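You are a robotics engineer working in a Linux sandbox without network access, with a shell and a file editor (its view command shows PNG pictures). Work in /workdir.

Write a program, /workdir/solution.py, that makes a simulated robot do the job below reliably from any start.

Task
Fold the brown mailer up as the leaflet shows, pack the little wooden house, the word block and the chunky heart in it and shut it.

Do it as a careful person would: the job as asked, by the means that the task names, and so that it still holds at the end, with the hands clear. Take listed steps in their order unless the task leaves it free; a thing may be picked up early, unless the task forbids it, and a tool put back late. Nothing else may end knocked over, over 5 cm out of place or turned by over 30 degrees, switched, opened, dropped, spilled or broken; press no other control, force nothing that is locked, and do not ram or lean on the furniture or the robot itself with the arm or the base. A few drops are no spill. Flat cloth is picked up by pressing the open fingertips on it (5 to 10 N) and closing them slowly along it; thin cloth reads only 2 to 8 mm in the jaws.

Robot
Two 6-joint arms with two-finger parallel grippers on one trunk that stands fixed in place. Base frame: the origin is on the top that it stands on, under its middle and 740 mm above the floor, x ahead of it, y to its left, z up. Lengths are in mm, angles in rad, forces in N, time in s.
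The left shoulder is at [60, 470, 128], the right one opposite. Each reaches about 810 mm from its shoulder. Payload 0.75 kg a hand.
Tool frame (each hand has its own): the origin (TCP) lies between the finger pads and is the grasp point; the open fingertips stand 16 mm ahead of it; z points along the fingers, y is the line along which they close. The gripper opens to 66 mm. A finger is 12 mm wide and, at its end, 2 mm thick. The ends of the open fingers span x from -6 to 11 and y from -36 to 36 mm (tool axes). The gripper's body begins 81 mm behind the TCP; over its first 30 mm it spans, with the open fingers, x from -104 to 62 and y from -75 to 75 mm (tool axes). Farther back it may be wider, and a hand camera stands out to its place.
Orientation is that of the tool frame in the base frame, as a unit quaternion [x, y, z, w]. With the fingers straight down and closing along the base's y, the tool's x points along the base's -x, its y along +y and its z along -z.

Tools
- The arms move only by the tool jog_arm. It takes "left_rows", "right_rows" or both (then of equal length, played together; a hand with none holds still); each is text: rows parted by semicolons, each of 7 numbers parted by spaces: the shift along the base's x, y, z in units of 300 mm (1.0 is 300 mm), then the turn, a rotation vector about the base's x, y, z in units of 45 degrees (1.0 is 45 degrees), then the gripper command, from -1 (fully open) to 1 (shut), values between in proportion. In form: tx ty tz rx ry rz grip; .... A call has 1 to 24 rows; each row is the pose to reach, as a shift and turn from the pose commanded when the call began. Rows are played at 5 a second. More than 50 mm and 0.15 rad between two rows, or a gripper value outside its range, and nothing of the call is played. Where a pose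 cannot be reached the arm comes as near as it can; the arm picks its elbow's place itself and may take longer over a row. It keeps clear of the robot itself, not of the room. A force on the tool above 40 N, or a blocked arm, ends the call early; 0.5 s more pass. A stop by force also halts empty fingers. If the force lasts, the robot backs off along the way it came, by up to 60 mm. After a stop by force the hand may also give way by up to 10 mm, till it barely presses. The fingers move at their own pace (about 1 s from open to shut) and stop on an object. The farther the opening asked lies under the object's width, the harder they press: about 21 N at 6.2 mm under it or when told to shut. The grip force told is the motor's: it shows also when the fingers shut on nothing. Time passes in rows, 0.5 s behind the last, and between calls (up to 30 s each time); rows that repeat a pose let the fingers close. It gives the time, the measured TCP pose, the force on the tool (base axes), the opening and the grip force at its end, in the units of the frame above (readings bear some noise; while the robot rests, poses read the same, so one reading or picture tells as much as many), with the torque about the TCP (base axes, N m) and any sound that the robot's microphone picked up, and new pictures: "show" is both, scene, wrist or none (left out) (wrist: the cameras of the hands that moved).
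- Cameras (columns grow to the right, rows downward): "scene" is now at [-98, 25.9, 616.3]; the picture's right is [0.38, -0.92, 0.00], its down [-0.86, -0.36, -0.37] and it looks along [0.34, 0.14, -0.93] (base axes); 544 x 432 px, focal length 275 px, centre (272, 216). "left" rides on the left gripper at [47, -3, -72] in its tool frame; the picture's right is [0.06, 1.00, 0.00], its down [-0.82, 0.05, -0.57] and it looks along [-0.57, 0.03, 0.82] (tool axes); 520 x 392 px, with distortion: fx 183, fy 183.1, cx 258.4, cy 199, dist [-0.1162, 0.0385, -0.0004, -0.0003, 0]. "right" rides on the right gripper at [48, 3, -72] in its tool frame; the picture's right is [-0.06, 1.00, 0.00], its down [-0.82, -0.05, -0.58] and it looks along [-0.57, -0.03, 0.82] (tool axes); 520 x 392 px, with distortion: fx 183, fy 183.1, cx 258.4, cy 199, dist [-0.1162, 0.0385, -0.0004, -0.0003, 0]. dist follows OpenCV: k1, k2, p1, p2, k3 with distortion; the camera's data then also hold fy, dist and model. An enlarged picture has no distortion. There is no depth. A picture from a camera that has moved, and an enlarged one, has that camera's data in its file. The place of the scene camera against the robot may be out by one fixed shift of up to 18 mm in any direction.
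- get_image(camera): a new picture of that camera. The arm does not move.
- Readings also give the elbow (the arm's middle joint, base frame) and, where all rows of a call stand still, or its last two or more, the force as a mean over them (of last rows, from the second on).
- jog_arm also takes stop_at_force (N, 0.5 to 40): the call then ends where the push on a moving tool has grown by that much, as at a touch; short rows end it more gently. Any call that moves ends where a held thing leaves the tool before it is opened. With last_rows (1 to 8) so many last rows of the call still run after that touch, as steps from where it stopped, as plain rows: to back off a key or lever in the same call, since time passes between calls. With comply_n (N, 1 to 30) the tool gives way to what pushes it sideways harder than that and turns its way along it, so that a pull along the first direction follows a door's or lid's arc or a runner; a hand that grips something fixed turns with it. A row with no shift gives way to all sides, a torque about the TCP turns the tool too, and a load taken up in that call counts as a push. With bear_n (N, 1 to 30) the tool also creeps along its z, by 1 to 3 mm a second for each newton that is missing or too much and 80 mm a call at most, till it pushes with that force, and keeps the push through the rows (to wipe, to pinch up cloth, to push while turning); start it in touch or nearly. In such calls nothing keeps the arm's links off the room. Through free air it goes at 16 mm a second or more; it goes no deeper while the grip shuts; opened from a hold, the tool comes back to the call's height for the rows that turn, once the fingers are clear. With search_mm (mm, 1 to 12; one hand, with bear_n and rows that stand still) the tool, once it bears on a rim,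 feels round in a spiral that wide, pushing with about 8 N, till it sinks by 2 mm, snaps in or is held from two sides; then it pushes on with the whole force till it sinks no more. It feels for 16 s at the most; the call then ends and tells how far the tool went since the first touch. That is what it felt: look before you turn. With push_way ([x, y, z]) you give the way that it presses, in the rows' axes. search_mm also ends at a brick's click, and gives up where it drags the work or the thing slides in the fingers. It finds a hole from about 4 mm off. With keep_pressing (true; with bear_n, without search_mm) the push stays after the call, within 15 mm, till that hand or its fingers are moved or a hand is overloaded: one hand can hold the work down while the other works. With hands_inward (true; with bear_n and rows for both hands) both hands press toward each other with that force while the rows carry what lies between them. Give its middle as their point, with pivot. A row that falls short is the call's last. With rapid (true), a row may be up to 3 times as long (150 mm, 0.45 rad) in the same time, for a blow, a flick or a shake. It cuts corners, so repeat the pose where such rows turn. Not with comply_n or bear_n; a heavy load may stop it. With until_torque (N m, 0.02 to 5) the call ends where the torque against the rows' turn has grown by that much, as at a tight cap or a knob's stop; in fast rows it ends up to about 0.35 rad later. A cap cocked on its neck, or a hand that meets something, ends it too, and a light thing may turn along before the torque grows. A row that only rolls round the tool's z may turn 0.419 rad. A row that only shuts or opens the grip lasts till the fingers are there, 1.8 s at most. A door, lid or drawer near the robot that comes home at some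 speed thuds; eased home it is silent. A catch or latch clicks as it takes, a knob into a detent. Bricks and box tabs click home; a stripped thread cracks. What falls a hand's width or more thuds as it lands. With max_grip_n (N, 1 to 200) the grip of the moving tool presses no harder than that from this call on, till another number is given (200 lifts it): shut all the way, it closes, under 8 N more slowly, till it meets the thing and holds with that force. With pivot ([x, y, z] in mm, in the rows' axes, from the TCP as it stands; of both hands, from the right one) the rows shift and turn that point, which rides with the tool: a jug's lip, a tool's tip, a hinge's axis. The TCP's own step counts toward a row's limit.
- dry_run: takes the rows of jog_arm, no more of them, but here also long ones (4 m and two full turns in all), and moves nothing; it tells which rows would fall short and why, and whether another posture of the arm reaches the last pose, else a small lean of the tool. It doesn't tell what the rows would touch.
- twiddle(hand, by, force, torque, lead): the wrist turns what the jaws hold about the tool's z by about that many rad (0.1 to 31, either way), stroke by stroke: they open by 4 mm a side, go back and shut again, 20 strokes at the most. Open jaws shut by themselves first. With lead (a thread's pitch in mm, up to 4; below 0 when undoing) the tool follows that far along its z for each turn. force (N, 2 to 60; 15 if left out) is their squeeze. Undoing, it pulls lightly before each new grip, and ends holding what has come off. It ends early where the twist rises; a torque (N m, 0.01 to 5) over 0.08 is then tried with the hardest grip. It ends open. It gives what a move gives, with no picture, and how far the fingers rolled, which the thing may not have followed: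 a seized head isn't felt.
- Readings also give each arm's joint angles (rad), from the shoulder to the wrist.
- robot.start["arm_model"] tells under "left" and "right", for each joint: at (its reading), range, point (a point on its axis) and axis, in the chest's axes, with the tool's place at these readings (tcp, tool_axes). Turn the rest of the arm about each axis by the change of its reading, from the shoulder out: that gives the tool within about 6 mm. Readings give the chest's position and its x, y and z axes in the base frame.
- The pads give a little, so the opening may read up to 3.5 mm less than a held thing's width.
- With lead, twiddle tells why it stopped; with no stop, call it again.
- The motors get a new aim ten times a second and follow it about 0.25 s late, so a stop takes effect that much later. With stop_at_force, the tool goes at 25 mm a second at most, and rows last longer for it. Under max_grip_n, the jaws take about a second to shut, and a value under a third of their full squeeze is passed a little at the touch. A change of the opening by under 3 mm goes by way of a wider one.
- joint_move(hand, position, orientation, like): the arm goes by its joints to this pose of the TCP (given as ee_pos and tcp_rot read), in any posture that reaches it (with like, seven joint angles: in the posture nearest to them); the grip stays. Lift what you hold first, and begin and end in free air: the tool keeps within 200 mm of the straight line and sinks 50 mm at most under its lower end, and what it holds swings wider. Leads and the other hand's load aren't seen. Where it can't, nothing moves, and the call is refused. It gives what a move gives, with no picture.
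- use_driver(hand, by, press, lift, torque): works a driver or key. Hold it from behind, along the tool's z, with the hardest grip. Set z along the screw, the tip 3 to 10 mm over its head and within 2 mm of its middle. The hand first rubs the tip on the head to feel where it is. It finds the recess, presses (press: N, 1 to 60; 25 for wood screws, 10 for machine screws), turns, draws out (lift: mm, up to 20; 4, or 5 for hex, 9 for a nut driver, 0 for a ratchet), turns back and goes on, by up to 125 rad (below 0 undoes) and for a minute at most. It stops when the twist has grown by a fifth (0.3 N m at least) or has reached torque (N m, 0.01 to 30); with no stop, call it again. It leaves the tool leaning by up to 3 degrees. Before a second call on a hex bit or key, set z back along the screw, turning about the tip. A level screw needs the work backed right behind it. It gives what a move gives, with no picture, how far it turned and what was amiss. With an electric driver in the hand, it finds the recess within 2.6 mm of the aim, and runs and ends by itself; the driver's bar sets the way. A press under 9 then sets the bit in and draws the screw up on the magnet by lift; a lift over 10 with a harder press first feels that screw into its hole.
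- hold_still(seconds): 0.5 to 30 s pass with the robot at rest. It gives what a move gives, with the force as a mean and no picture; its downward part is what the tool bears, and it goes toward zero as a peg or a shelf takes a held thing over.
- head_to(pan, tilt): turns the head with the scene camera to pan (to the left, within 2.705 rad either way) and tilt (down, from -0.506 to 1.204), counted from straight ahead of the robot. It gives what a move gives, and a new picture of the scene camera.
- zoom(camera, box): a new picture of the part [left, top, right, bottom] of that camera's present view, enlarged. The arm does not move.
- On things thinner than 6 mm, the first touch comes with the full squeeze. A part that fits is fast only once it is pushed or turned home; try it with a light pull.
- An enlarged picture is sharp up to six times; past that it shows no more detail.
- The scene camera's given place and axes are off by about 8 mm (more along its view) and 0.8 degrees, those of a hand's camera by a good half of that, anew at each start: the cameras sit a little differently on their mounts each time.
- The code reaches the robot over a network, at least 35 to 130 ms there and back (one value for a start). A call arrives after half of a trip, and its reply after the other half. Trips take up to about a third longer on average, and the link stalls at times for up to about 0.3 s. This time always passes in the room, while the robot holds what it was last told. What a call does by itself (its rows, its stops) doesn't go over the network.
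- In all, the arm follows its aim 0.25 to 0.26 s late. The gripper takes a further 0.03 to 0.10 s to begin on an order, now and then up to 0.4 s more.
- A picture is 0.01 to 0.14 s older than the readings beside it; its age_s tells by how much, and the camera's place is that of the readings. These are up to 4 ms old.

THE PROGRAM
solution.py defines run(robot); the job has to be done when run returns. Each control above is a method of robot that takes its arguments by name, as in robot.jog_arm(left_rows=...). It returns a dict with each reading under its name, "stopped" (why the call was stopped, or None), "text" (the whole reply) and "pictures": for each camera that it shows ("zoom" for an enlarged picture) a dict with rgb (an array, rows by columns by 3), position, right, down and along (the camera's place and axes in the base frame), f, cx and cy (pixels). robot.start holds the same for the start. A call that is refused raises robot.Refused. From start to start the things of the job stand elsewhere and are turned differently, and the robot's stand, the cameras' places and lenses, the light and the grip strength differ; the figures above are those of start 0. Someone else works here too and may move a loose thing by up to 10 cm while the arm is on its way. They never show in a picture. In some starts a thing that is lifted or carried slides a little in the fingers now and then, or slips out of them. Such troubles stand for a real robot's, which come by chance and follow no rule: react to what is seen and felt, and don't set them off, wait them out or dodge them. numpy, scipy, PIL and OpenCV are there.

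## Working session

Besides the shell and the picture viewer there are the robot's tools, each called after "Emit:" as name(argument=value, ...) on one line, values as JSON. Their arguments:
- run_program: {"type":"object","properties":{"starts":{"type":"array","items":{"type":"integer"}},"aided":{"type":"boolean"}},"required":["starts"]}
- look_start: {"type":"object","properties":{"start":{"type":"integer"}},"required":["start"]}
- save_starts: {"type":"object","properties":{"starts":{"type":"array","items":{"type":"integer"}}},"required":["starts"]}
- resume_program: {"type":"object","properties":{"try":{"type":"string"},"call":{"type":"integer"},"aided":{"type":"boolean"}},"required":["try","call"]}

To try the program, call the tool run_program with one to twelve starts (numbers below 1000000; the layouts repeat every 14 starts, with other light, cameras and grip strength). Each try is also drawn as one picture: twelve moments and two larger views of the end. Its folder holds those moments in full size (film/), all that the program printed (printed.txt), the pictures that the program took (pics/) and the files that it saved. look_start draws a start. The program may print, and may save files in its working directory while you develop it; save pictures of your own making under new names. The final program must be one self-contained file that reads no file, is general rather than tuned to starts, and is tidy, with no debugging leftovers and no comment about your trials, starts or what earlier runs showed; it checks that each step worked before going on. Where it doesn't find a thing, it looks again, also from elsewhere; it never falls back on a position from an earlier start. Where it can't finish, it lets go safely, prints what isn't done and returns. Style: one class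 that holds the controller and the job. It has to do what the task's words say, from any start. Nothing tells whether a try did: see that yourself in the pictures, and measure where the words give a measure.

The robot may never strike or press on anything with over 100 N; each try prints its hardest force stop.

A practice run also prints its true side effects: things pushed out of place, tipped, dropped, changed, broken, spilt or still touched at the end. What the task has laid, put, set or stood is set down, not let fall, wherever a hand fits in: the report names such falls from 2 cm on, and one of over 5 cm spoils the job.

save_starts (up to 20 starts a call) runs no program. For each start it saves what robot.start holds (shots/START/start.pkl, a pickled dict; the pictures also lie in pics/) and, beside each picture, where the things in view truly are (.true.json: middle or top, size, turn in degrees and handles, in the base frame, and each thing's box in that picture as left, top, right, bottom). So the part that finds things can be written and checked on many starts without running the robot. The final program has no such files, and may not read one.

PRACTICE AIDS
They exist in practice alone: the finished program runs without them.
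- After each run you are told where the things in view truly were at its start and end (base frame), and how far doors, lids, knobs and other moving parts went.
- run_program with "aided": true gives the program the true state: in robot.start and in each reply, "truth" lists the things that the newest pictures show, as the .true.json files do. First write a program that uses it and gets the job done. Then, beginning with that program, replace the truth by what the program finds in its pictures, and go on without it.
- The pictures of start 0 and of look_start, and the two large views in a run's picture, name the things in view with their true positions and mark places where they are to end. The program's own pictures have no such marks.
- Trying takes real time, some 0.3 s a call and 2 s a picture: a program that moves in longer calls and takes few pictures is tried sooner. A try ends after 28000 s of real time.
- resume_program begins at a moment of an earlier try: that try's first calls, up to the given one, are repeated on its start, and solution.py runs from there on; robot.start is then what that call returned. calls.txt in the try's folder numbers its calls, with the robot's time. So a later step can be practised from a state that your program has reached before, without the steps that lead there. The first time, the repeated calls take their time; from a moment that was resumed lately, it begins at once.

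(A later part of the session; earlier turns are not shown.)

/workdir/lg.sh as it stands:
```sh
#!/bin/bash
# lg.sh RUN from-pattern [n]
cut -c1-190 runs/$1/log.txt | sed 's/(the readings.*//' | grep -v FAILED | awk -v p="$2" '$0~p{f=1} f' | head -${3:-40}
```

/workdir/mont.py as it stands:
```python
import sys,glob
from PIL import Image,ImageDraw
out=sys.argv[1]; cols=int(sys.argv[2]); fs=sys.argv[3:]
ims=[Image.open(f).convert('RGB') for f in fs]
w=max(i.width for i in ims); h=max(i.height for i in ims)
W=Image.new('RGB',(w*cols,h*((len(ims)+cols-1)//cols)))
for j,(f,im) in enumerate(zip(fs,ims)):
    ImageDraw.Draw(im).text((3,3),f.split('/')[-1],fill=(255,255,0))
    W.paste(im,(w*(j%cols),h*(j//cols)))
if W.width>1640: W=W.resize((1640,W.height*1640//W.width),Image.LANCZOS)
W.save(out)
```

```bash
cd /workdir && ./lg.sh 069_start10 "gauge" 60; echo ======; ./lg.sh 069_start38 "gauge" 75
```

```text
gauge [ 2.9 -0.6  0. ] 0.1
   arranged crease_front: 16 rehearsals 7s drag_blank left (array([133., 154.]), -86)
drag_blank left #53 t=77 real=74
  #63 SEEN 0.97 2s [127. 149.] -87  | ERR [-0. -0.] 0 
   arranged crease_front: 9 rehearsals 10s drag_blank left (array([ -2., 148.]), -87)
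drag_blank left #63 t=100 real=103
  #74 SEEN 0.88 5s [ 49. 143.] -86 FW=5 | ERR [-0. -0.] 0 
   arranged crease_front: 12 rehearsals 7s drag_blank left (array([ -5., 149.]), -86)
drag_blank left #74 t=129 real=142
  #84 SEEN 0.86 8s [ 18. 147.] -86  | ERR [-0. -0.] -0 
   arranged crease_front: 9 rehearsals 9s drag_blank left (array([ -4., 149.]), -86)
drag_blank left #84 t=159 real=186
  #97 SEEN 0.83 1s [  3. 149.] -86 FW=3 tuck=-2 | ERR [-0. -0.] -0 
crease_front left #97 t=187 real=210
   #107 dwell: moved [-0.5 -0. ] 0.0 
   #110 dwell: moved [ -5. -22.] 0.2 
  #117 SEEN 0.77 3s [-19. 153.] -86 FW=-0 e-f=3 | ERR [ 0. -1.] -0 
crease_front left #117 t=222 real=246
   #130 dwell: moved [-0.7 -0.2] -0.0 
   #133 dwell: moved [ -4.4 -20.6] 1.0 tilt8 
  #146 SEEN 0.64 29s [-39. 156.] -85 FW=-0 | ERR [ 0. -0.] 0 
crease_front left #146 t=261 real=307
   #153 dwell: moved [ -6.4 -19.4] 5.0 tilt16 e+b=-3
   #156 dwell: moved [ -6.8 -19.4] 4.8 tilt16 e+b=-4
  #163 SEEN 0.70 3s [-58. 160.] -79 FW=0 o+=6 | ERR [ 0. -0.] 0 
   arranged crease_front: 27 rehearsals 17s drag_blank left (array([-24., 246.]), -79)
drag_blank left #163 t=308 real=348
  #176 SEEN 0.72 3s [-29. 231.] -80 e+f=3 o+=-0 | ERR [ 0. -1.] 0 
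bend_front left #176 t=354 real=381
   tight right 1.1/10
   >> 178 right hand out of reach, approached as far as the arm can: row 5 (row 5: the arm would meet the robot's body; short by 9.0 mm and 0.0 rad)
   #179 failed: moved [-0.7 -0.4] -0.1 
    r tip [21.  27.7 51.8] err [0. 0. 0.] F [12.1 -1.3 -0.2] w 0.1 q [ 95  54  41   3  55 -15]
  #183 SEEN 0.75 8s [-29. 230.] -80 FW=-0 | ERR [ 0. -1.] -0 
   arranged bend_front: 7 rehearsals 16s drag_blank left (array([-11., 120.]), -80)
drag_blank left #183 t=373 real=420
  #195 SEEN 0.77 4s [-13. 135.] -79  | ERR [ 0. -0.] -0 
   arranged crease_front: 7 rehearsals 6s drag_blank left (array([-11., 170.]), -79)
drag_blank left #195 t=411 real=463
  #208 SEEN 0.73 2s [-11. 165.] -79  | ERR [ 0. -0.] 0 
crease_front left #208 t=442 real=487
   #217 dwell: moved [-0.6 -0. ] -0.2 
   #220 dwell: moved [ -6.4 -21.7] 1.5 
  #227 SEEN 0.72 2s [-33. 167.] -78 FW=0 | ERR [0. 0.] -0 
crease_front left #227 t=478 real=517
   #240 dwell: moved [ -5.6 -17.5] 4.4 tilt16 o+=-5
   #243 dwell: moved [ -6.5 -17.1] 4.4 tilt16 o+=-4
  #250 SEEN 0.72 3s [-49. 169.] -73 FW=-0 | ERR [ 0. -0.] 0 
crease_front left #250 t=517 real=547
   #263 dwell: moved [ -4.4 -14.9] 0.8 tilt11 
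   #266 dwell: moved [ -5.7 -14.3] -0.1 tilt11 
  #273 SEEN 0.73 7s [-64. 169.] -72 FW=-0 o+=3 | ERR [ 0. -0.] 0 
   arranged crease_front: 18 rehearsals 13s drag_blank left (array([-130.,  209.]), -72)
drag_blank left #273 t=558 real=594
  #293 SEEN 0.65 27s [-94. 190.] -73 o+=-0 w+=-1 | ERR [1. 0.] 0 
bend_front left #293 t=599 real=644
   >> 295 right hand out of reach, approached as far as the arm can: row 3 (row 3: the arm would meet the robot's body; short by 7.0 mm and 0.0 rad)
   #296 failed: moved [-0.5 -0.6] -0.2 
    r tip [31.4 37.7 82.1] err [0. 0. 0.] F [ 5.3 -0.9  1. ] w 0.1 q [96 45 51 15 57 51]
  #306 SEEN 0.66 29s [-94. 190.] -73 FW=0 e+f=1 | ERR [1. 0.] 0 
======
gauge [ 1.5 -0.8  0. ] 0.2
   arranged crease_front: 16 rehearsals 12s drag_blank left (array([132., 155.]), -86)
drag_blank left #53 t=78 real=82
  #64 SEEN 0.95 1s [127. 148.] -87 e+f=3 | ERR [-1. -0.] 0 
   arranged crease_front: 7 rehearsals 3s drag_blank left (array([ -6., 149.]), -87)
drag_blank left #64 t=103 real=103
  #76 SEEN 0.84 10s [ 47. 143.] -86 FW=4 | ERR [-0. -0.] 0 
   arranged crease_front: 12 rehearsals 14s drag_blank left (array([ -5., 149.]), -86)
drag_blank left #76 t=132 real=158
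  #89 SEEN 0.86 2s [ 13. 147.] -86 FW=7 | ERR [-0. -0.] 0 
   arranged crease_front: 7 rehearsals 6s drag_blank left (array([ -4., 149.]), -86)
drag_blank left #89 t=165 real=194
  #102 SEEN 0.75 3s [  2. 149.] -86  | ERR [ 0. -0.] -0 
crease_front left #102 t=190 real=217
   #110 dwell: moved [-0.3 -0. ] 0.1 
   #113 dwell: moved [-0.3 -0. ] 0.1 FW=18
   #116 dwell: moved [-0.3 -0. ] 0.1 FW=24
   #119 dwell: moved [-0.3 -0. ] 0.1 FW=30
  #126 SEEN 0.82 2s [  5. 149.] -86 FW=16 | ERR [-0. -0.] 0 
bend_front left #126 t=238 real=260
   #139 dwell: moved [0.7 4. ] -2.0 FW=145 e+f=-59 e-f=-25
  #148 SEEN 0.77 6s [  9. 148.] -88 FW=85 e+f=-33 e-f=-10 tuck=3 | ERR [ 0. -0.] 0 lid=4
   arranged raise_back: 6 rehearsals 1s move_mailer left (array([140.,  97.]), -86)
move_mailer left #148 t=297 real=310
   >> 153 stopped in row 18 (left hand): the force on the tool passed its limit at 41 N 
   #154 failed: moved [ 39.  -14.5] -39.8 FW=80 e+f=-41
    l tip [  1.  -52.3  26.5] err [0. 0. 0.] F [-6.2 -0.4  7.7] w 17.8 q [ 88   2 128   5  32 -19]
   >> 155 left hand out of reach, approached as far as the arm can: row 1 (row 1: the arm can't take that pose from this posture; short by 0.0 mm and 0.052 rad)
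  #162 SEEN 0.81 31s [99. 65.] -138 FW=80 tuck=-2 | ERR [-0. -0.] 0 
   arranged raise_back: 10 rehearsals 2s move_mailer left (array([142.,  91.]), -86)
move_mailer left #162 t=323 real=358
   >> 167 stopped in row 15 (left hand): the arm was blocked; the commanded pose is now the measured one
   #168 failed: moved [ 39.7 -15.7] -38.4 e+f=-50
    l tip [  1.3 -52.7  27.4] err [0. 0. 0.] F [-3.3 -0.1  8. ] w 16.7 q [ 85   3 127   7  34 -28]
   >> 169 left hand out of reach, approached as far as the arm can: row 1 (row 1: the arm can't take that pose from this posture; short by 0.0 mm and 0.052 rad)
  #174 SEEN 0.82 15s [106.  59.] -142 FW=81 | ERR [0. 0.] 0 
   arranged raise_back: 8 rehearsals 2s move_mailer left (array([134., 103.]), -86)
move_mailer left #174 t=360 real=390
   >> 179 stopped in row 18 (left hand): the arm was blocked; the commanded pose is now the measured one
   #180 failed: moved [ 38.8 -13.4] -37.1 e+f=-44
    l tip [  1.1 -52.8  27.2] err [0. 0. 0.] F [-4.9  0.1  8.1] w 15.1 q [ 86   1 129   4  32 -20]
   >> 181 left hand out of reach, approached as far as the arm can: row 1 (row 1: the arm can't take that pose from this posture; short by 0.0 mm and 0.052 rad)
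  #186 SEEN 0.84 6s [109.  70.] -137 FW=80 | ERR [0. 0.] 0 
   arranged raise_back: 8 rehearsals 1s move_mailer left (array([142.,  91.]), -86)
move_mailer left #186 t=388 real=422
   >> 191 stopped in row 17 (left hand): the arm was blocked; the commanded pose is now the measured one
   #192 failed: moved [ 39.8 -14.5] -39.0 e+f=-48
    l tip [  1.3 -52.7  27.2] err [0. 0. 0.] F [-5.4 -0.   7.7] w 16.9 q [ 85   3 127   5  34 -23]
   >> 193 left hand out of reach, approached as far as the arm can: row 1 (row 1: the arm can't take that pose from this posture; short by 0.0 mm and 0.052 rad)
  #198 SEEN 0.81 10s [115.  65.] -140 FW=80 | ERR [-0.  0.] 0 
raise_back left #198 t=415 real=451
   unreachable left [(np.float64(0.2), -24), (np.float64(0.3), -24)]
   #199 failed: moved [0.1 0.4] -0.1 
  #200 SEEN 0.83 4s [115.  65.] -140 BW=-0 | ERR [-0.  0.] 0 
   arranged raise_back: 8 rehearsals 3s move_mailer left (array([142.,  91.]), -86)
move_mailer left #200 t=415 real=462
   >> 208 stopped in row 17 (left hand): the arm was blocked; the commanded pose is now the measured one
   #209 failed: moved [ 39.2 -12.4] -37.9 tilt1 e+f=-51
    l tip [  1.3 -52.9  29.4] err [0. 0. 0.] F [-5.8 -0.8  7.6] w 14.9 q [ 84   3 127   6  34 -26]
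   >> 210 left hand out of reach, approached as far as the arm can: row 1 (row 1: the arm can't take that pose from this posture; short by 0.0 mm and 0.052 rad)
  #215 SEEN 0.84 6s [120.  64.] -141 FW=79 e+f=-23 | ERR [-0.  0.] 0 
   arranged raise_back: 8 rehearsals 2s move_mailer left (array([134., 102.]), -86)
move_mailer left #215 t=447 real=492
   >> 223 stopped in row 18 (left hand): the arm was blocked; the commanded pose is now the measured one
   #224 failed: moved [34.  -8.4] -33.9 tilt1 e+f=-66
    l tip [  0.8 -52.9  29.4] err [0. 0. 0.] F [-6.1  0.4  8.4] w 13.2 q [ 86   1 129   3  32 -18]
  #230 SEEN 0.81 7s [122.  78.] -133 FW=79 e+f=-29 | ERR [-0.  0.] 0 
   arranged raise_back: 24 rehearsals 8s move_mailer left (array([134., 103.]), -86)
move_mailer left #230 t=477 real=527
  #243 SEEN 0.90 13s [126.  79.] -133 FW=83 e+f=-43 | ERR [-1.  0.] 0 
   arranged raise_back: 6 rehearsals 1s move_mailer left (array([132., 104.]), -86)
move_mailer left #243 t=510 real=566
  #254 SEEN 0.83 4s [136. 127.] -92 FW=90 e+f=-1 t-=3 tuck=5 | ERR [-0. -0.] 0 tuck=5
raise_back right #254 t=536 real=591
   >> 278 stopped in row 1 (left hand): the force on the tool passed its limit at 42 N 
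```

```bash
cd /workdir && for s in 24 52 66; do echo "== $s"; ./lg.sh 069_start$s "gauge" 200 | awk '/^fold_back_ear/{exit} 1' | grep -v "out of reach, appr\| tip " | cut -c1-135; done
```

```text
== 24
gauge [ 2.7 -1.3  0. ] 0.2
   arranged crease_front: 16 rehearsals 10s drag_blank left (array([133., 154.]), -86)
drag_blank left #53 t=76 real=75
  #66 SEEN 0.93 1s [129. 148.] -87 e+f=3 | ERR [-0. -0.] 0 
   arranged crease_front: 7 rehearsals 3s drag_blank left (array([ -6., 150.]), -87)
drag_blank left #66 t=102 real=97
  #79 SEEN 0.90 3s [ 91. 148.] -86 e+f=10 | ERR [-0. -0.] 0 
   arranged crease_front: 12 rehearsals 5s drag_blank left (array([130., 155.]), -86)
drag_blank left #79 t=132 real=130
  #91 SEEN 0.95 2s [125. 154.] -86 e+f=13 | ERR [-1. -0.] -0 
   arranged crease_front: 7 rehearsals 10s drag_blank left (array([-12., 152.]), -86)
drag_blank left #91 t=155 real=162
  #103 SEEN 0.87 11s [ 48. 149.] -84 FW=4 e+f=17 | ERR [-0. -0.] 0 
crease_front left #103 t=186 real=206
   #115 dwell: moved [-0.5  0.3] -0.2 
   #118 dwell: moved [-0.5  0.5] -0.4 FW=18
   #121 dwell: moved [-0.3  0.4] -0.4 FW=24
   #124 dwell: moved [ -3.7 -12.5] -0.4 FW=9
  #131 SEEN 0.85 1s [ 35. 151.] -85 FW=12 | ERR [-0. -0.] 0 
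   arranged bend_front: 12 rehearsals 14s drag_blank left (array([-13., 155.]), -85)
drag_blank left #131 t=240 real=266
  #144 SEEN 0.83 2s [ -4. 155.] -86  | ERR [0. 0.] 0 
bend_front left #144 t=270 real=285
   #159 dwell: moved [-0.1  3.6] -2.2 FW=148 e+f=-46 e-f=-35
  #168 SEEN 0.77 11s [ -0. 153.] -88 FW=87 e+f=-25 e-f=-16 | ERR [ 0. -0.] 0 
   arranged raise_back: 6 rehearsals 1s move_mailer left (array([135., 103.]), -86)
move_mailer left #168 t=330 real=342
   >> 176 stopped in row 18 (left hand): the force on the tool passed its limit at 40 N 
   #177 failed: moved [33.6 -9. ] -36.2 FW=82 e+f=-50 e-f=-16
  #185 SEEN 0.86 43s [100.  74.] -134 FW=81 e+f=-34 | ERR [-0.  0.] -0 
   arranged raise_back: 10 rehearsals 1s move_mailer left (array([141.,  92.]), -86)
move_mailer left #185 t=359 real=407
   >> 193 stopped in row 14 (left hand): the arm was blocked; the commanded pose is now the measured one
   #194 failed: moved [33.7 -8.5] -30.8 e+f=-60
  #200 SEEN 0.87 11s [109.  68.] -138 FW=81 | ERR [-0.  0.] 0 
   arranged raise_back: 8 rehearsals 2s move_mailer left (array([135., 102.]), -86)
move_mailer left #200 t=398 real=445
   >> 205 stopped in row 16 (left hand): the arm was blocked; the commanded pose is now the measured one
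   #206 failed: moved [31.4 -6.7] -29.6 e+f=-55
  #212 SEEN 0.91 6s [114.  76.] -134 FW=81 e+f=-28 | ERR [-0.  0.] 0 
   arranged raise_back: 8 rehearsals 1s move_mailer left (array([135., 102.]), -86)
move_mailer left #212 t=424 real=475
   >> 217 stopped in row 17 (left hand): the arm was blocked; the commanded pose is now the measured one
   #218 failed: moved [29.7 -6.6] -30.9 e+f=-69
  #224 SEEN 0.90 7s [121.  82.] -131 FW=81 e+f=-40 | ERR [-1.  0.] -0 
raise_back left #224 t=451 real=505
   unreachable left [(np.float64(0.2), -10), (np.float64(0.3), -20)]
   #225 failed: moved [-0.3  0.4] 0.2 
  #226 SEEN 0.90 3s [121.  82.] -131 BW=0 | ERR [-1.  0.] -0 
   arranged raise_back: 8 rehearsals 1s move_mailer left (array([138.,  97.]), -86)
move_mailer left #226 t=451 real=513
   >> 232 stopped in row 16 (left hand): the force on the tool passed its limit at 51 N 
   #233 failed: moved [26.6 -5.2] -27.5 e+f=-83
  #239 SEEN 0.94 10s [137. 133.] -105 FW=86 e+f=-58 | ERR [-0. -0.] 0 
move_mailer left #239 t=481 real=546
  #252 SEEN 0.96 7s [138. 141.] -92 FW=86 e+f=-66 | ERR [-0. -0.] 0 
move_mailer left #252 t=509 real=577
  #266 SEEN 0.94 3s [129. 111.] -78 FW=88 e+f=-55 | ERR [-0.  0.] 0 
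   arranged raise_back: 9 rehearsals 2s move_mailer left (array([163.,  13.]), -45)
move_mailer left #266 t=534 real=599
  #280 SEEN 0.93 3s [165.  13.] -46 FW=88 | ERR [-0.  1.] 0 
raise_back left #280 t=559 real=617
   #310 dwell: moved [ 9.1 -8.2] -1.4 BW=97 e-b=9
  #321 SEEN 0.87 5s [165.   0.] -46 BW=51 e-b=7 e-f=-19 i+=6 lid=-2 tuck=3 w+=7 | ERR [0. 1.] 0 
   arranged bend_back: 25 rehearsals 9s move_mailer left (array([152.,  77.]), -94)
move_mailer left #321 t=653 real=705
  #335 SEEN 0.92 4s [152.  76.] -94 FW=87 e+b=-2 e-f=-16 t+=-0 w+=-1 w-=5 | ERR [ 0. -0.] 0 tuck=4
   arranged bend_back: 15 rehearsals 2s bend_back right
bend_back right #335 t=684 real=729
   >> 351 stopped in row 6 (right hand): the arm was blocked; the commanded pose is now the measured one
   #352 failed: moved [-3.8  2. ] 1.0 tilt21 BW=39 e-b=23 e-f=-30 o-=19
  #365 SEEN 0.93 4s [161.  79.] -90 BW=50 o-=3 | ERR [0. 0.] -0 tuck=8
   arranged bend_back: 26 rehearsals 5s move_mailer left (array([152.,  77.]), -94)
move_mailer left #365 t=752 real=804
  #376 SEEN 0.93 4s [155.  79.] -94 FW=87 | ERR [-0.  0.] 0 tuck=9
   arranged bend_back: 15 rehearsals 2s bend_back right
bend_back right #376 t=777 real=830
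   #396 dwell: moved [-0.9 -6.8] -3.0 BW=144 e+b=-18 e-b=-18 o-=-0
  #409 SEEN 0.90 4s [149.  84.] -96 BW=83 e+f=-47 e-b=-2 tuck=1 w+=2 w-=2 | ERR [0. 1.] 0 
move_mailer left #409 t=863 real=919
  #420 SEEN 0.92 5s [214.  40.] -88 FW=87 | ERR [0. 0.] 0 
== 52
gauge [ 2.  -0.6  0. ] 0.1
   arranged crease_front: 16 rehearsals 5s drag_blank left (array([133., 154.]), -86)
drag_blank left #53 t=78 real=75
  #63 SEEN 0.95 2s [129. 150.] -87 e+f=4 | ERR [-1. -0.] 0 
   arranged crease_front: 7 rehearsals 7s drag_blank left (array([ -6., 150.]), -87)
drag_blank left #63 t=101 real=101
  #79 SEEN 0.91 15s [ 83. 147.] -84  | ERR [-0. -0.] 0 
   arranged crease_front: 12 rehearsals 6s drag_blank left (array([129., 155.]), -84)
drag_blank left #79 t=132 real=147
  #91 SEEN 0.95 2s [122. 156.] -85 e+f=12 | ERR [-1. -0.] 0 
   arranged crease_front: 7 rehearsals 11s drag_blank left (array([-13., 155.]), -85)
drag_blank left #91 t=162 real=179
  #102 SEEN 0.88 11s [ 50. 150.] -85 FW=3 e+f=16 | ERR [-0. -0.] 0 
crease_front left #102 t=191 real=224
   #109 dwell: moved [-0.4  0.5] -0.1 
   #112 dwell: moved [-0.4  0.5] -0.1 FW=18
   #115 dwell: moved [-0.4  0.5] -0.1 FW=24
   #118 dwell: moved [ -3.8 -16.3] -0.1 FW=9
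  #125 SEEN 0.81 1s [ 33. 152.] -85 FW=12 tuck=2 | ERR [ 0. -0.] 0 
   arranged bend_front: 12 rehearsals 10s drag_blank left (array([-14., 154.]), -85)
drag_blank left #125 t=243 real=277
  #135 SEEN 0.79 3s [ -7. 153.] -86 e+f=12 tuck=-1 | ERR [-0. -0.] 0 lid=4
bend_front left #135 t=271 real=297
   #147 dwell: moved [1.  2.5] -0.9 FW=148 e+f=-50 e-f=-35
  #156 SEEN 0.81 4s [ -5. 151.] -87 FW=85 e+f=-27 e-f=-16 | ERR [-0. -0.] 0 
   arranged raise_back: 6 rehearsals 2s move_mailer left (array([133., 104.]), -86)
move_mailer left #156 t=330 real=346
   >> 162 stopped in row 18 (left hand): the force on the tool passed its limit at 40 N 
   #163 failed: moved [ 36.2 -10.7] -36.6 FW=80 e+f=-42 e-f=-16
  #171 SEEN 0.79 33s [98. 72.] -135 FW=80 e+f=-29 | ERR [-0.  0.] 0 lid=4
   arranged raise_back: 7 rehearsals 3s move_mailer left (array([145.,  87.]), -86)
move_mailer left #171 t=354 real=402
   >> 179 stopped in row 14 (left hand): the arm was blocked; the commanded pose is now the measured one
   #180 failed: moved [ 38.5 -12.1] -37.1 e+f=-42
  #186 SEEN 0.82 6s [106.  57.] -144 FW=79 | ERR [-0.  0.] 0 
   arranged raise_back: 8 rehearsals 1s move_mailer left (array([134., 109.]), -86)
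move_mailer left #186 t=393 real=432
   >> 194 stopped in row 18 (left hand): the arm was blocked; the commanded pose is now the measured one
   #195 failed: moved [ 37.4 -11.7] -36.6 e+f=-48
  #201 SEEN 0.84 12s [110.  73.] -136 FW=79 e+f=-23 | ERR [-0.  0.] 0 
   arranged raise_back: 8 rehearsals 2s move_mailer left (array([130., 144.]), -86)
move_mailer left #201 t=422 real=466
  #212 SEEN 0.94 3s [131. 142.] -86 FW=88 e+f=-42 tuck=11 | ERR [-1. -0.] 0 tuck=11
raise_back right #212 t=449 real=491
   #235 dwell: moved [-3.3 -1.8] 0.2 BW=101 e+b=10 e+f=-41
  #245 SEEN 0.92 6s [129. 147.] -86 BW=54 e+b=9 i-=5 lid=-3 tuck=15 w-=6 | ERR [0. 0.] 0 tuck=15 w-=5
   arranged bend_back: 25 rehearsals 11s move_mailer left (array([147.,  81.]), -96)
move_mailer left #245 t=532 real=579
  #258 SEEN 0.95 5s [149.  82.] -95 FW=87 | ERR [0. 0.] 0 tuck=16 w-=6
   arranged bend_back: 24 rehearsals 8s bend_back right
bend_back right #258 t=561 real=608
   tight right 0.4/2
   >> 270 stopped in row 9 (left hand): the force on the tool passed its limit at 47 N 
   #271 failed: moved [-3.7 18.4] 7.6 e+b=10 w+=10
  #284 SEEN 0.92 6s [167.  84.] -88 BW=55 lid=-1 w+=5 | ERR [-0. -0.] -0 tuck=15 w-=4
   arranged bend_back: 27 rehearsals 11s move_mailer left (array([147.,  81.]), -96)
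move_mailer left #284 t=626 real=666
  #295 SEEN 0.90 7s [149.  82.] -96 FW=87 | ERR [0. 0.] -0 tuck=15 w+=-5 w-=4
   arranged bend_back: 24 rehearsals 7s bend_back right
bend_back right #295 t=652 real=694
   #316 dwell: moved [-0.7 -0.7] -0.2 BW=146 e+b=-24 e-b=-24
  #329 SEEN 0.88 5s [148.  86.] -96 BW=86 e+b=-9 e-b=-10 lid=1 tuck=2 w+=12 w-=2 | ERR [-0.  0.] 0 
move_mailer left #329 t=741 real=775
  #341 SEEN 0.91 6s [214.  40.] -88 FW=87 | ERR [-0.  1.] -0 
== 66
gauge [ 2.5 -1.   0. ] 0.1
   arranged crease_front: 20 rehearsals 13s drag_blank left (array([133., 154.]), -86)
drag_blank left #53 t=78 real=81
  #65 SEEN 0.93 1s [129. 149.] -86 e+f=12 | ERR [-1. -0.] 0 
   arranged crease_front: 5 rehearsals 2s drag_blank left (array([-10., 151.]), -86)
drag_blank left #65 t=104 real=102
  #76 SEEN 0.88 10s [ 60. 144.] -88 e+f=34 | ERR [0. 0.] 0 
   arranged crease_front: 12 rehearsals 13s drag_blank left (array([-10., 150.]), -88)
drag_blank left #76 t=132 real=153
  #86 SEEN 0.82 4s [ 23. 146.] -88 FW=5 e+f=9 | ERR [-0.  0.] -0 
   arranged crease_front: 12 rehearsals 8s drag_blank left (array([ -9., 149.]), -88)
drag_blank left #86 t=163 real=193
  #96 SEEN 0.77 3s [  1. 150.] -88 tuck=2 | ERR [0. 0.] 0 lid=4
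crease_front left #96 t=191 real=217
   #106 dwell: moved [ 0.1 -0.1] 0.1 
   #109 dwell: moved [-0.1 -0.1] -0.2 FW=18
   #112 dwell: moved [ 0.1 -0.1] -0.3 FW=24
   #115 dwell: moved [ -3.  -13.4] -0.1 FW=9
  #122 SEEN 0.71 7s [-12. 153.] -88 FW=13 tuck=5 | ERR [0. 0.] -0 tuck=5
bend_front left #122 t=241 real=262
   #133 dwell: moved [1.9 2.6] -1.0 FW=147 e+f=-39 e-f=-28
  #142 SEEN 0.80 6s [-10. 150.] -89 FW=87 e+f=-27 e-f=-12 tuck=-2 | ERR [0. 0.] 0 
   arranged raise_back: 6 rehearsals 1s move_mailer left (array([132., 120.]), -86)
move_mailer left #142 t=299 real=313
  #156 SEEN 0.95 6s [136. 144.] -93 FW=89 e+f=-60 o+=-0 t+=2 | ERR [-0. -0.] 0 
   arranged raise_back: 5 rehearsals 2s move_mailer left (array([164.,  12.]), -44)
move_mailer left #156 t=327 real=339
  #167 SEEN 0.94 6s [166.  13.] -45 FW=88 e+f=-49 | ERR [-0.  1.] -0 
   arranged raise_back: 8 rehearsals 5s raise_back left
raise_back left #167 t=351 real=369
   #194 dwell: moved [ 9.6 -6.6] -1.1 BW=100 e-b=9
  #205 SEEN 0.84 8s [168.   1.] -46 BW=53 e-b=9 e-f=-17 i+=5 tuck=-5 | ERR [-0.  1.] 0 tuck=-5
   arranged bend_back: 25 rehearsals 5s move_mailer left (array([150.,  79.]), -95)
move_mailer left #205 t=445 real=466
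  #216 SEEN 0.89 5s [149.  77.] -95 FW=86 e+b=-2 e+f=-52 e-f=-13 t+=-1 tuck=-2 w+=-1 w-=7 | ERR [0. 0.] -0 w-=6
   arranged bend_back: 24 rehearsals 5s bend_back right
bend_back right #216 t=474 real=493
   tight right 0.4/3
   >> 228 stopped in row 9 (left hand): the force on the tool passed its limit at 48 N 
   #229 failed: moved [-5.6 17. ] 7.4 w+=6
  #242 SEEN 0.90 6s [167.  82.] -88 BW=54 w+=4 | ERR [0. 0.] 0 w-=7
   arranged bend_back: 27 rehearsals 12s move_mailer left (array([151.,  78.]), -95)
move_mailer left #242 t=540 real=560
  #256 SEEN 0.90 7s [153.  78.] -94 FW=86 tuck=7 | ERR [0. 0.] 0 lid=-4 tuck=6 w-=6
   arranged bend_back: 28 rehearsals 9s bend_back right
bend_back right #256 t=568 real=592
   tight right 0.4/3
   #282 dwell: moved [-5.5 13.4] 6.0 BW=156 FW=82 e+b=-56 e-b=-56 lid=-7
  #295 SEEN 0.90 15s [167.  87.] -88 BW=93 FW=82 e+b=-29 e-b=-29 lid=1 tuck=1 w+=19 w-=1 | ERR [-0.  0.] 0 
move_mailer left #295 t=664 real=676
  #306 SEEN 0.91 8s [216.  40.] -88 FW=87 | ERR [-0.  1.] 0 
```

```bash
cd /workdir && ls runs/069_start66/film runs/069_start10/film; python3 mont.py v/a.png 3 runs/069_start66/film/00* runs/069_start66/film/03* runs/069_start66/film/04* runs/069_start10/film/05* runs/069_start10/film/06* runs/069_start38/film/11*
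```

```text
runs/069_start10/film:
00_0s.png
01_35s.png
02_72s.png
03_99s.png
04_159s.png
05_227s.png
06_329s.png
07_471s.png
08_655s.png
09_771s.png
10_903s.png
11_1028s.png

runs/069_start66/film:
00_0s.png
01_50s.png
02_89s.png
03_163s.png
04_268s.png
05_378s.png
06_616s.png
07_804s.png
08_999s.png
09_1232s.png
10_1439s.png
11_1759s.png
```

View /workdir/v/a.png

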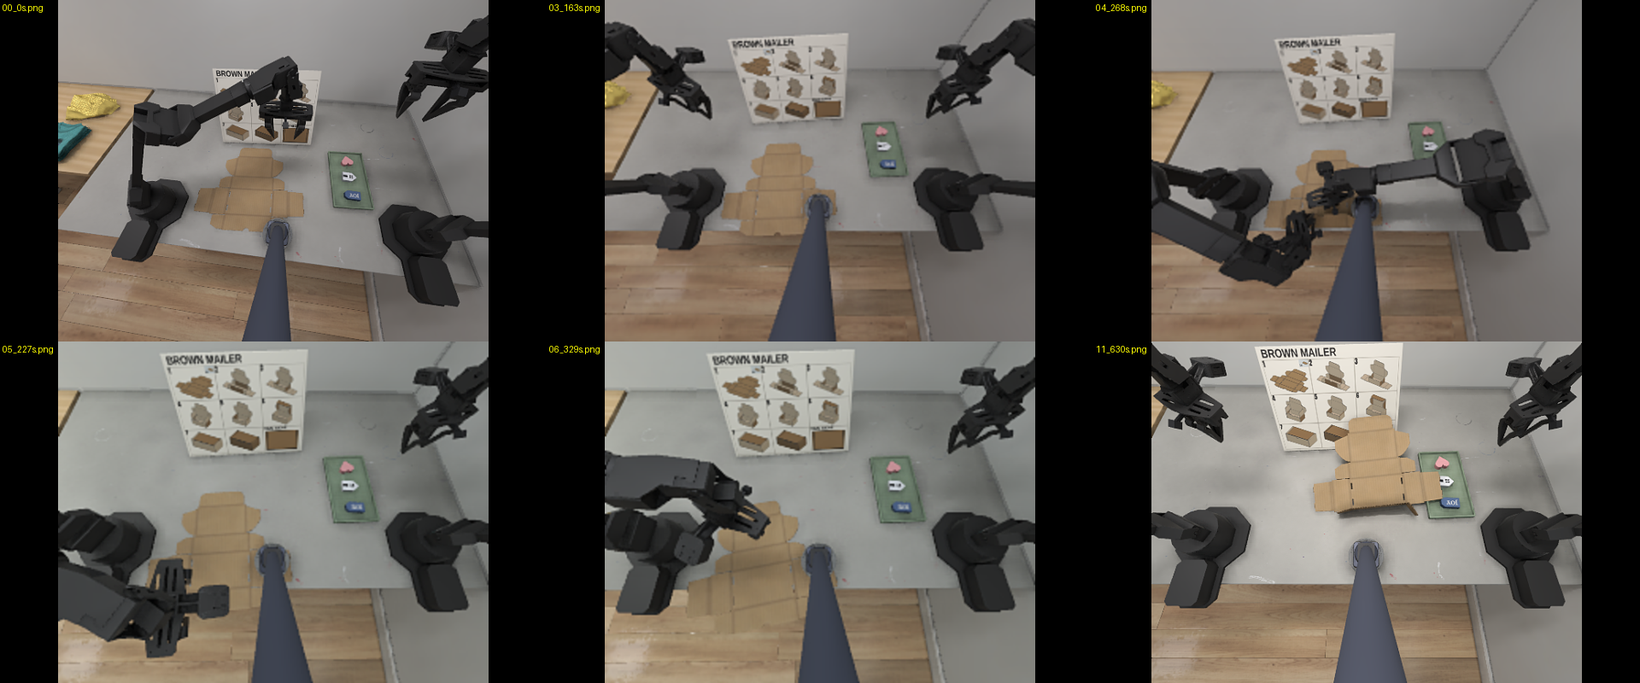

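```bash
cd /workdir && cat rs.py | head -30; python3 rs.py 069_start52 259 272; python3 rs.py 069_start66 217 230; ./lg.sh 069_start38 "^raise_back right" 14; ./lg.sh 069_start69 "^pack" 40 | cut -c1-150 | grep -B8 -A8 "stopped in"
```

```text
"""rs.py RUN a b: tips and forces of both hands in the mailer's frame"""
import sys,ast
from ov import *
np.set_printoptions(precision=1,suppress=True,linewidth=200)
run,a,b=sys.argv[1],int(sys.argv[2]),int(sys.argv[3])
j=load(run,a); Rp=replies(run); I=np.linalg.inv(j.place)
for n in range(a,b+1):
    if 'left_ee_pos' not in Rp.get(n,{}): continue
    j.reply=Rp[n]; head=Rp[n]['head']
    print(n,head.split(' ')[1][:6],''.join(h[0] for h in HANDS if h+'_rows' in head),head.count(';')+1,' | '.join(f"{h[0]} {apply(I,j.pose(h)[:3,3])} F{I[:3,:3]@j.force(h)} w{j.width(h)}" for h in HANDS if j.pose(h)[2,3]<150), Rp[n].get('stop',''))
259 jog_ar l 21  
260 joint_  1  
261 jog_ar l 10 l [-201.5  -21.4  117.8] F[2.  3.6 0.8] w0.1 
262 jog_ar l 9 l [-135.7  -23.2   10.4] F[-1.8  0.5  1.9] w0.1 
263 jog_ar l 1 l [-134.4  -22.2    9.8] F[-0.5 -2.2  2.2] w0.1 
264 jog_ar l 4 l [-133.4  -20.7    2.8] F[-4.5 -2.8 12.6] w0.1 
265 jog_ar l 3 l [-133.2  -20.7    2.4] F[ 8.4  0.3 21.5] w0.1 
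266 jog_ar r 20 l [-133.2  -20.6    2.5] F[ 5.  -1.8 22.1] w0.1 
267 joint_  1 l [-133.2  -20.6    2.5] F[ 5.4 -1.3 22.2] w0.1 
268 jog_ar r 10 l [-133.3  -20.6    2.5] F[ 6.1 -1.9 21.1] w0.1 | r [119.  170.2 130.8] F[ 4.2 -4.9  0.6] w0.0 
269 jog_ar r 5 l [-133.4  -20.6    2.5] F[ 4.7 -2.1 22.2] w0.1 | r [118.5 169.1  43.3] F[-1.4  2.5  1.5] w0.0 
270 jog_ar r 9 l [-134.4  -20.4    2.7] F[-4.3  1.3  4. ] w0.1 | r [-16.7 185.4  35.7] F[-8.6  5.5 -4.3] w0.0 
272 jog_ar r 12 l [-134.2  -20.5    2.8] F[-1.9  0.8  1.3] w0.1 | r [115.7 172.1  71.1] F[-5.4  3.5 -2.4] w0.0 
217 jog_ar l 21  
218 joint_  1  
219 jog_ar l 10 l [-201.5  -20.7  118.8] F[2.  3.5 0.1] w0.1 
220 jog_ar l 9 l [-136.1  -24.5    9.3] F[-2.7 -1.1  1.6] w0.1 
221 jog_ar l 1 l [-134.2  -22.1   10.1] F[-2.5 -2.6  0.8] w0.1 
222 jog_ar l 4 l [-133.6  -21.2    2.7] F[-3.3 -1.5  9.5] w0.1 
223 jog_ar l 3 l [-133.7  -21.3    2.3] F[ 2.5 -2.5 23.1] w0.1 
224 jog_ar r 21 l [-133.7  -21.3    2.3] F[ 5.8 -1.9 21.1] w0.1 
225 joint_  1 l [-133.8  -21.2    2.3] F[ 5.9 -1.6 20.9] w0.1 
226 jog_ar r 11 l [-133.8  -21.2    2.3] F[ 6.3 -1.9 22.1] w0.1 | r [203.7 218.7 113.7] F[ 3.4 -5.8 -0.4] w0.1 
227 jog_ar r 7 l [-133.9  -21.2    2.3] F[ 7.1 -1.4 20.7] w0.1 | r [119.  169.7  42.4] F[ 3.6 -3.8  1.9] w0.1 
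228 jog_ar r 9 l [-135.5  -21.4    2.6] F[-3.3 -2.6  4.3] w0.1 | r [-21.2 186.7  37.3] F[-8.6  5.7 -3.6] w0.1 
230 jog_ar r 12 l [-135.3  -21.3    2.8] F[-0.3 -1.7  3. ] w0.1 | r [115.2 171.9  72.1] F[-4.5  4.4 -2.9] w0.1 
raise_back right #254 t=536 real=591
   >> 278 stopped in row 1 (left hand): the force on the tool passed its limit at 42 N 
   #279 failed: moved [9.1 2. ] 1.1 tilt10 FW=94 e+f=-63 e-b=9 o-=10
    r tip [ 55.  102.4  41.1] err [0. 0. 0.] F [-1.3  0.6 -0.2] w 65.8 q [ 66  27 112 -54 -29 124]
    l tip [ 1.9  5.2 18.9] err [0. 0. 0.] F [0.2 0.1 6.1] w 0.5 q [ 90  10 120 -29  51 -77]
  #295 SEEN -1.00 49s [207. -23.] -92 BW=23 e+f=-6 e-f=-15 t-=-8 | ERR [-10.  16.] -8 e+f=51
end #295 t=605 real=693
pack little wooden house #507 t=1151 real=1197
   locate house 110 0.8 [102. 257.  21.] 142 err [0. 2. 0.] tilt0
  #520 SEEN 0.84 1s [218. -14.] -95  | ERR [ 1. -0.] 0 
   locate house 16 0.65 [244. 134.  85.] 86 err [ 1. -0.  0.] tilt0
  #532 SEEN 0.86 1s [217. -10.] -97  | ERR [ 1. -0.] 0 
   locate house 80 0.85 [-45.   9.  19.] 86 err [ 0. -1.  0.] tilt0
pack word block #534 t=1198 real=1240
   locate block 110 0.87 [ 33. 299.  21.] -36 err [-0.  1.  0.] tilt0
   >> 540 stopped in row 4 (left hand): the force on the tool passed its limit at 49 N 
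   #541 failed: moved [-0.3 -0.8] -0.0 
    l tip [-280.9 -222.5   20.4] err [0. 0. 0.] F [ 0.2 -3.2  2.2] w 52.3 q [108  -2 138  -7  69  -8]
  #546 SEEN 0.85 1s [217. -10.] -97  | ERR [ 1. -0.] -0 
   locate house 80 0.85 [-45.   9.  19.] 86 err [ 0. -1.  0.] tilt0
pack word block #548 t=1218 real=1255
   locate block 110 0.87 [ 51. 274.  21.] -34 err [-0.  1.  0.] tilt0
  #558 SEEN 0.84 1s [217. -10.] -97  | ERR [ 1. -0.] 0 
   locate block 16 0.86 [243. 136.  82.] -98 err [-1. -1. -1.] tilt1
--
  #631 SEEN 0.83 7s [216. -10.] -94 lid=-7 tuck=63 w+=-3 w-=-2 | ERR [ 0. -0.] -0 
fold_wing right #631 t=1380 real=1435
   #656 dwell: moved [-1.7 -0.3] 0.7 tilt2 i-=84 lid=-4 tuck=62 w+=160
  #673 SEEN 0.90 2s [216.  -8.] -93 BW=92 lid=-1 w+=94 | ERR [ 0. -0.] -0 
fold_wing left #673 t=1454 real=1531
   #695 dwell: moved [ 0.2 -1.3] 0.2 tilt2 i+=92 t+=88 tuck=61 w-=153
  #712 SEEN 0.89 1s [216.  -9.] -93 w-=91 | ERR [ 1. -1.] -0 
tuck_in right #712 t=1521 real=1620
   >> 748 stopped in row 2 (right hand): the held thing left the tool; the commanded pose is now the measured one
  #763 SEEN 0.76 6s [215.  -7.] -93 lid=75 tuck=93 | ERR [ 0. -1.] -0 
```

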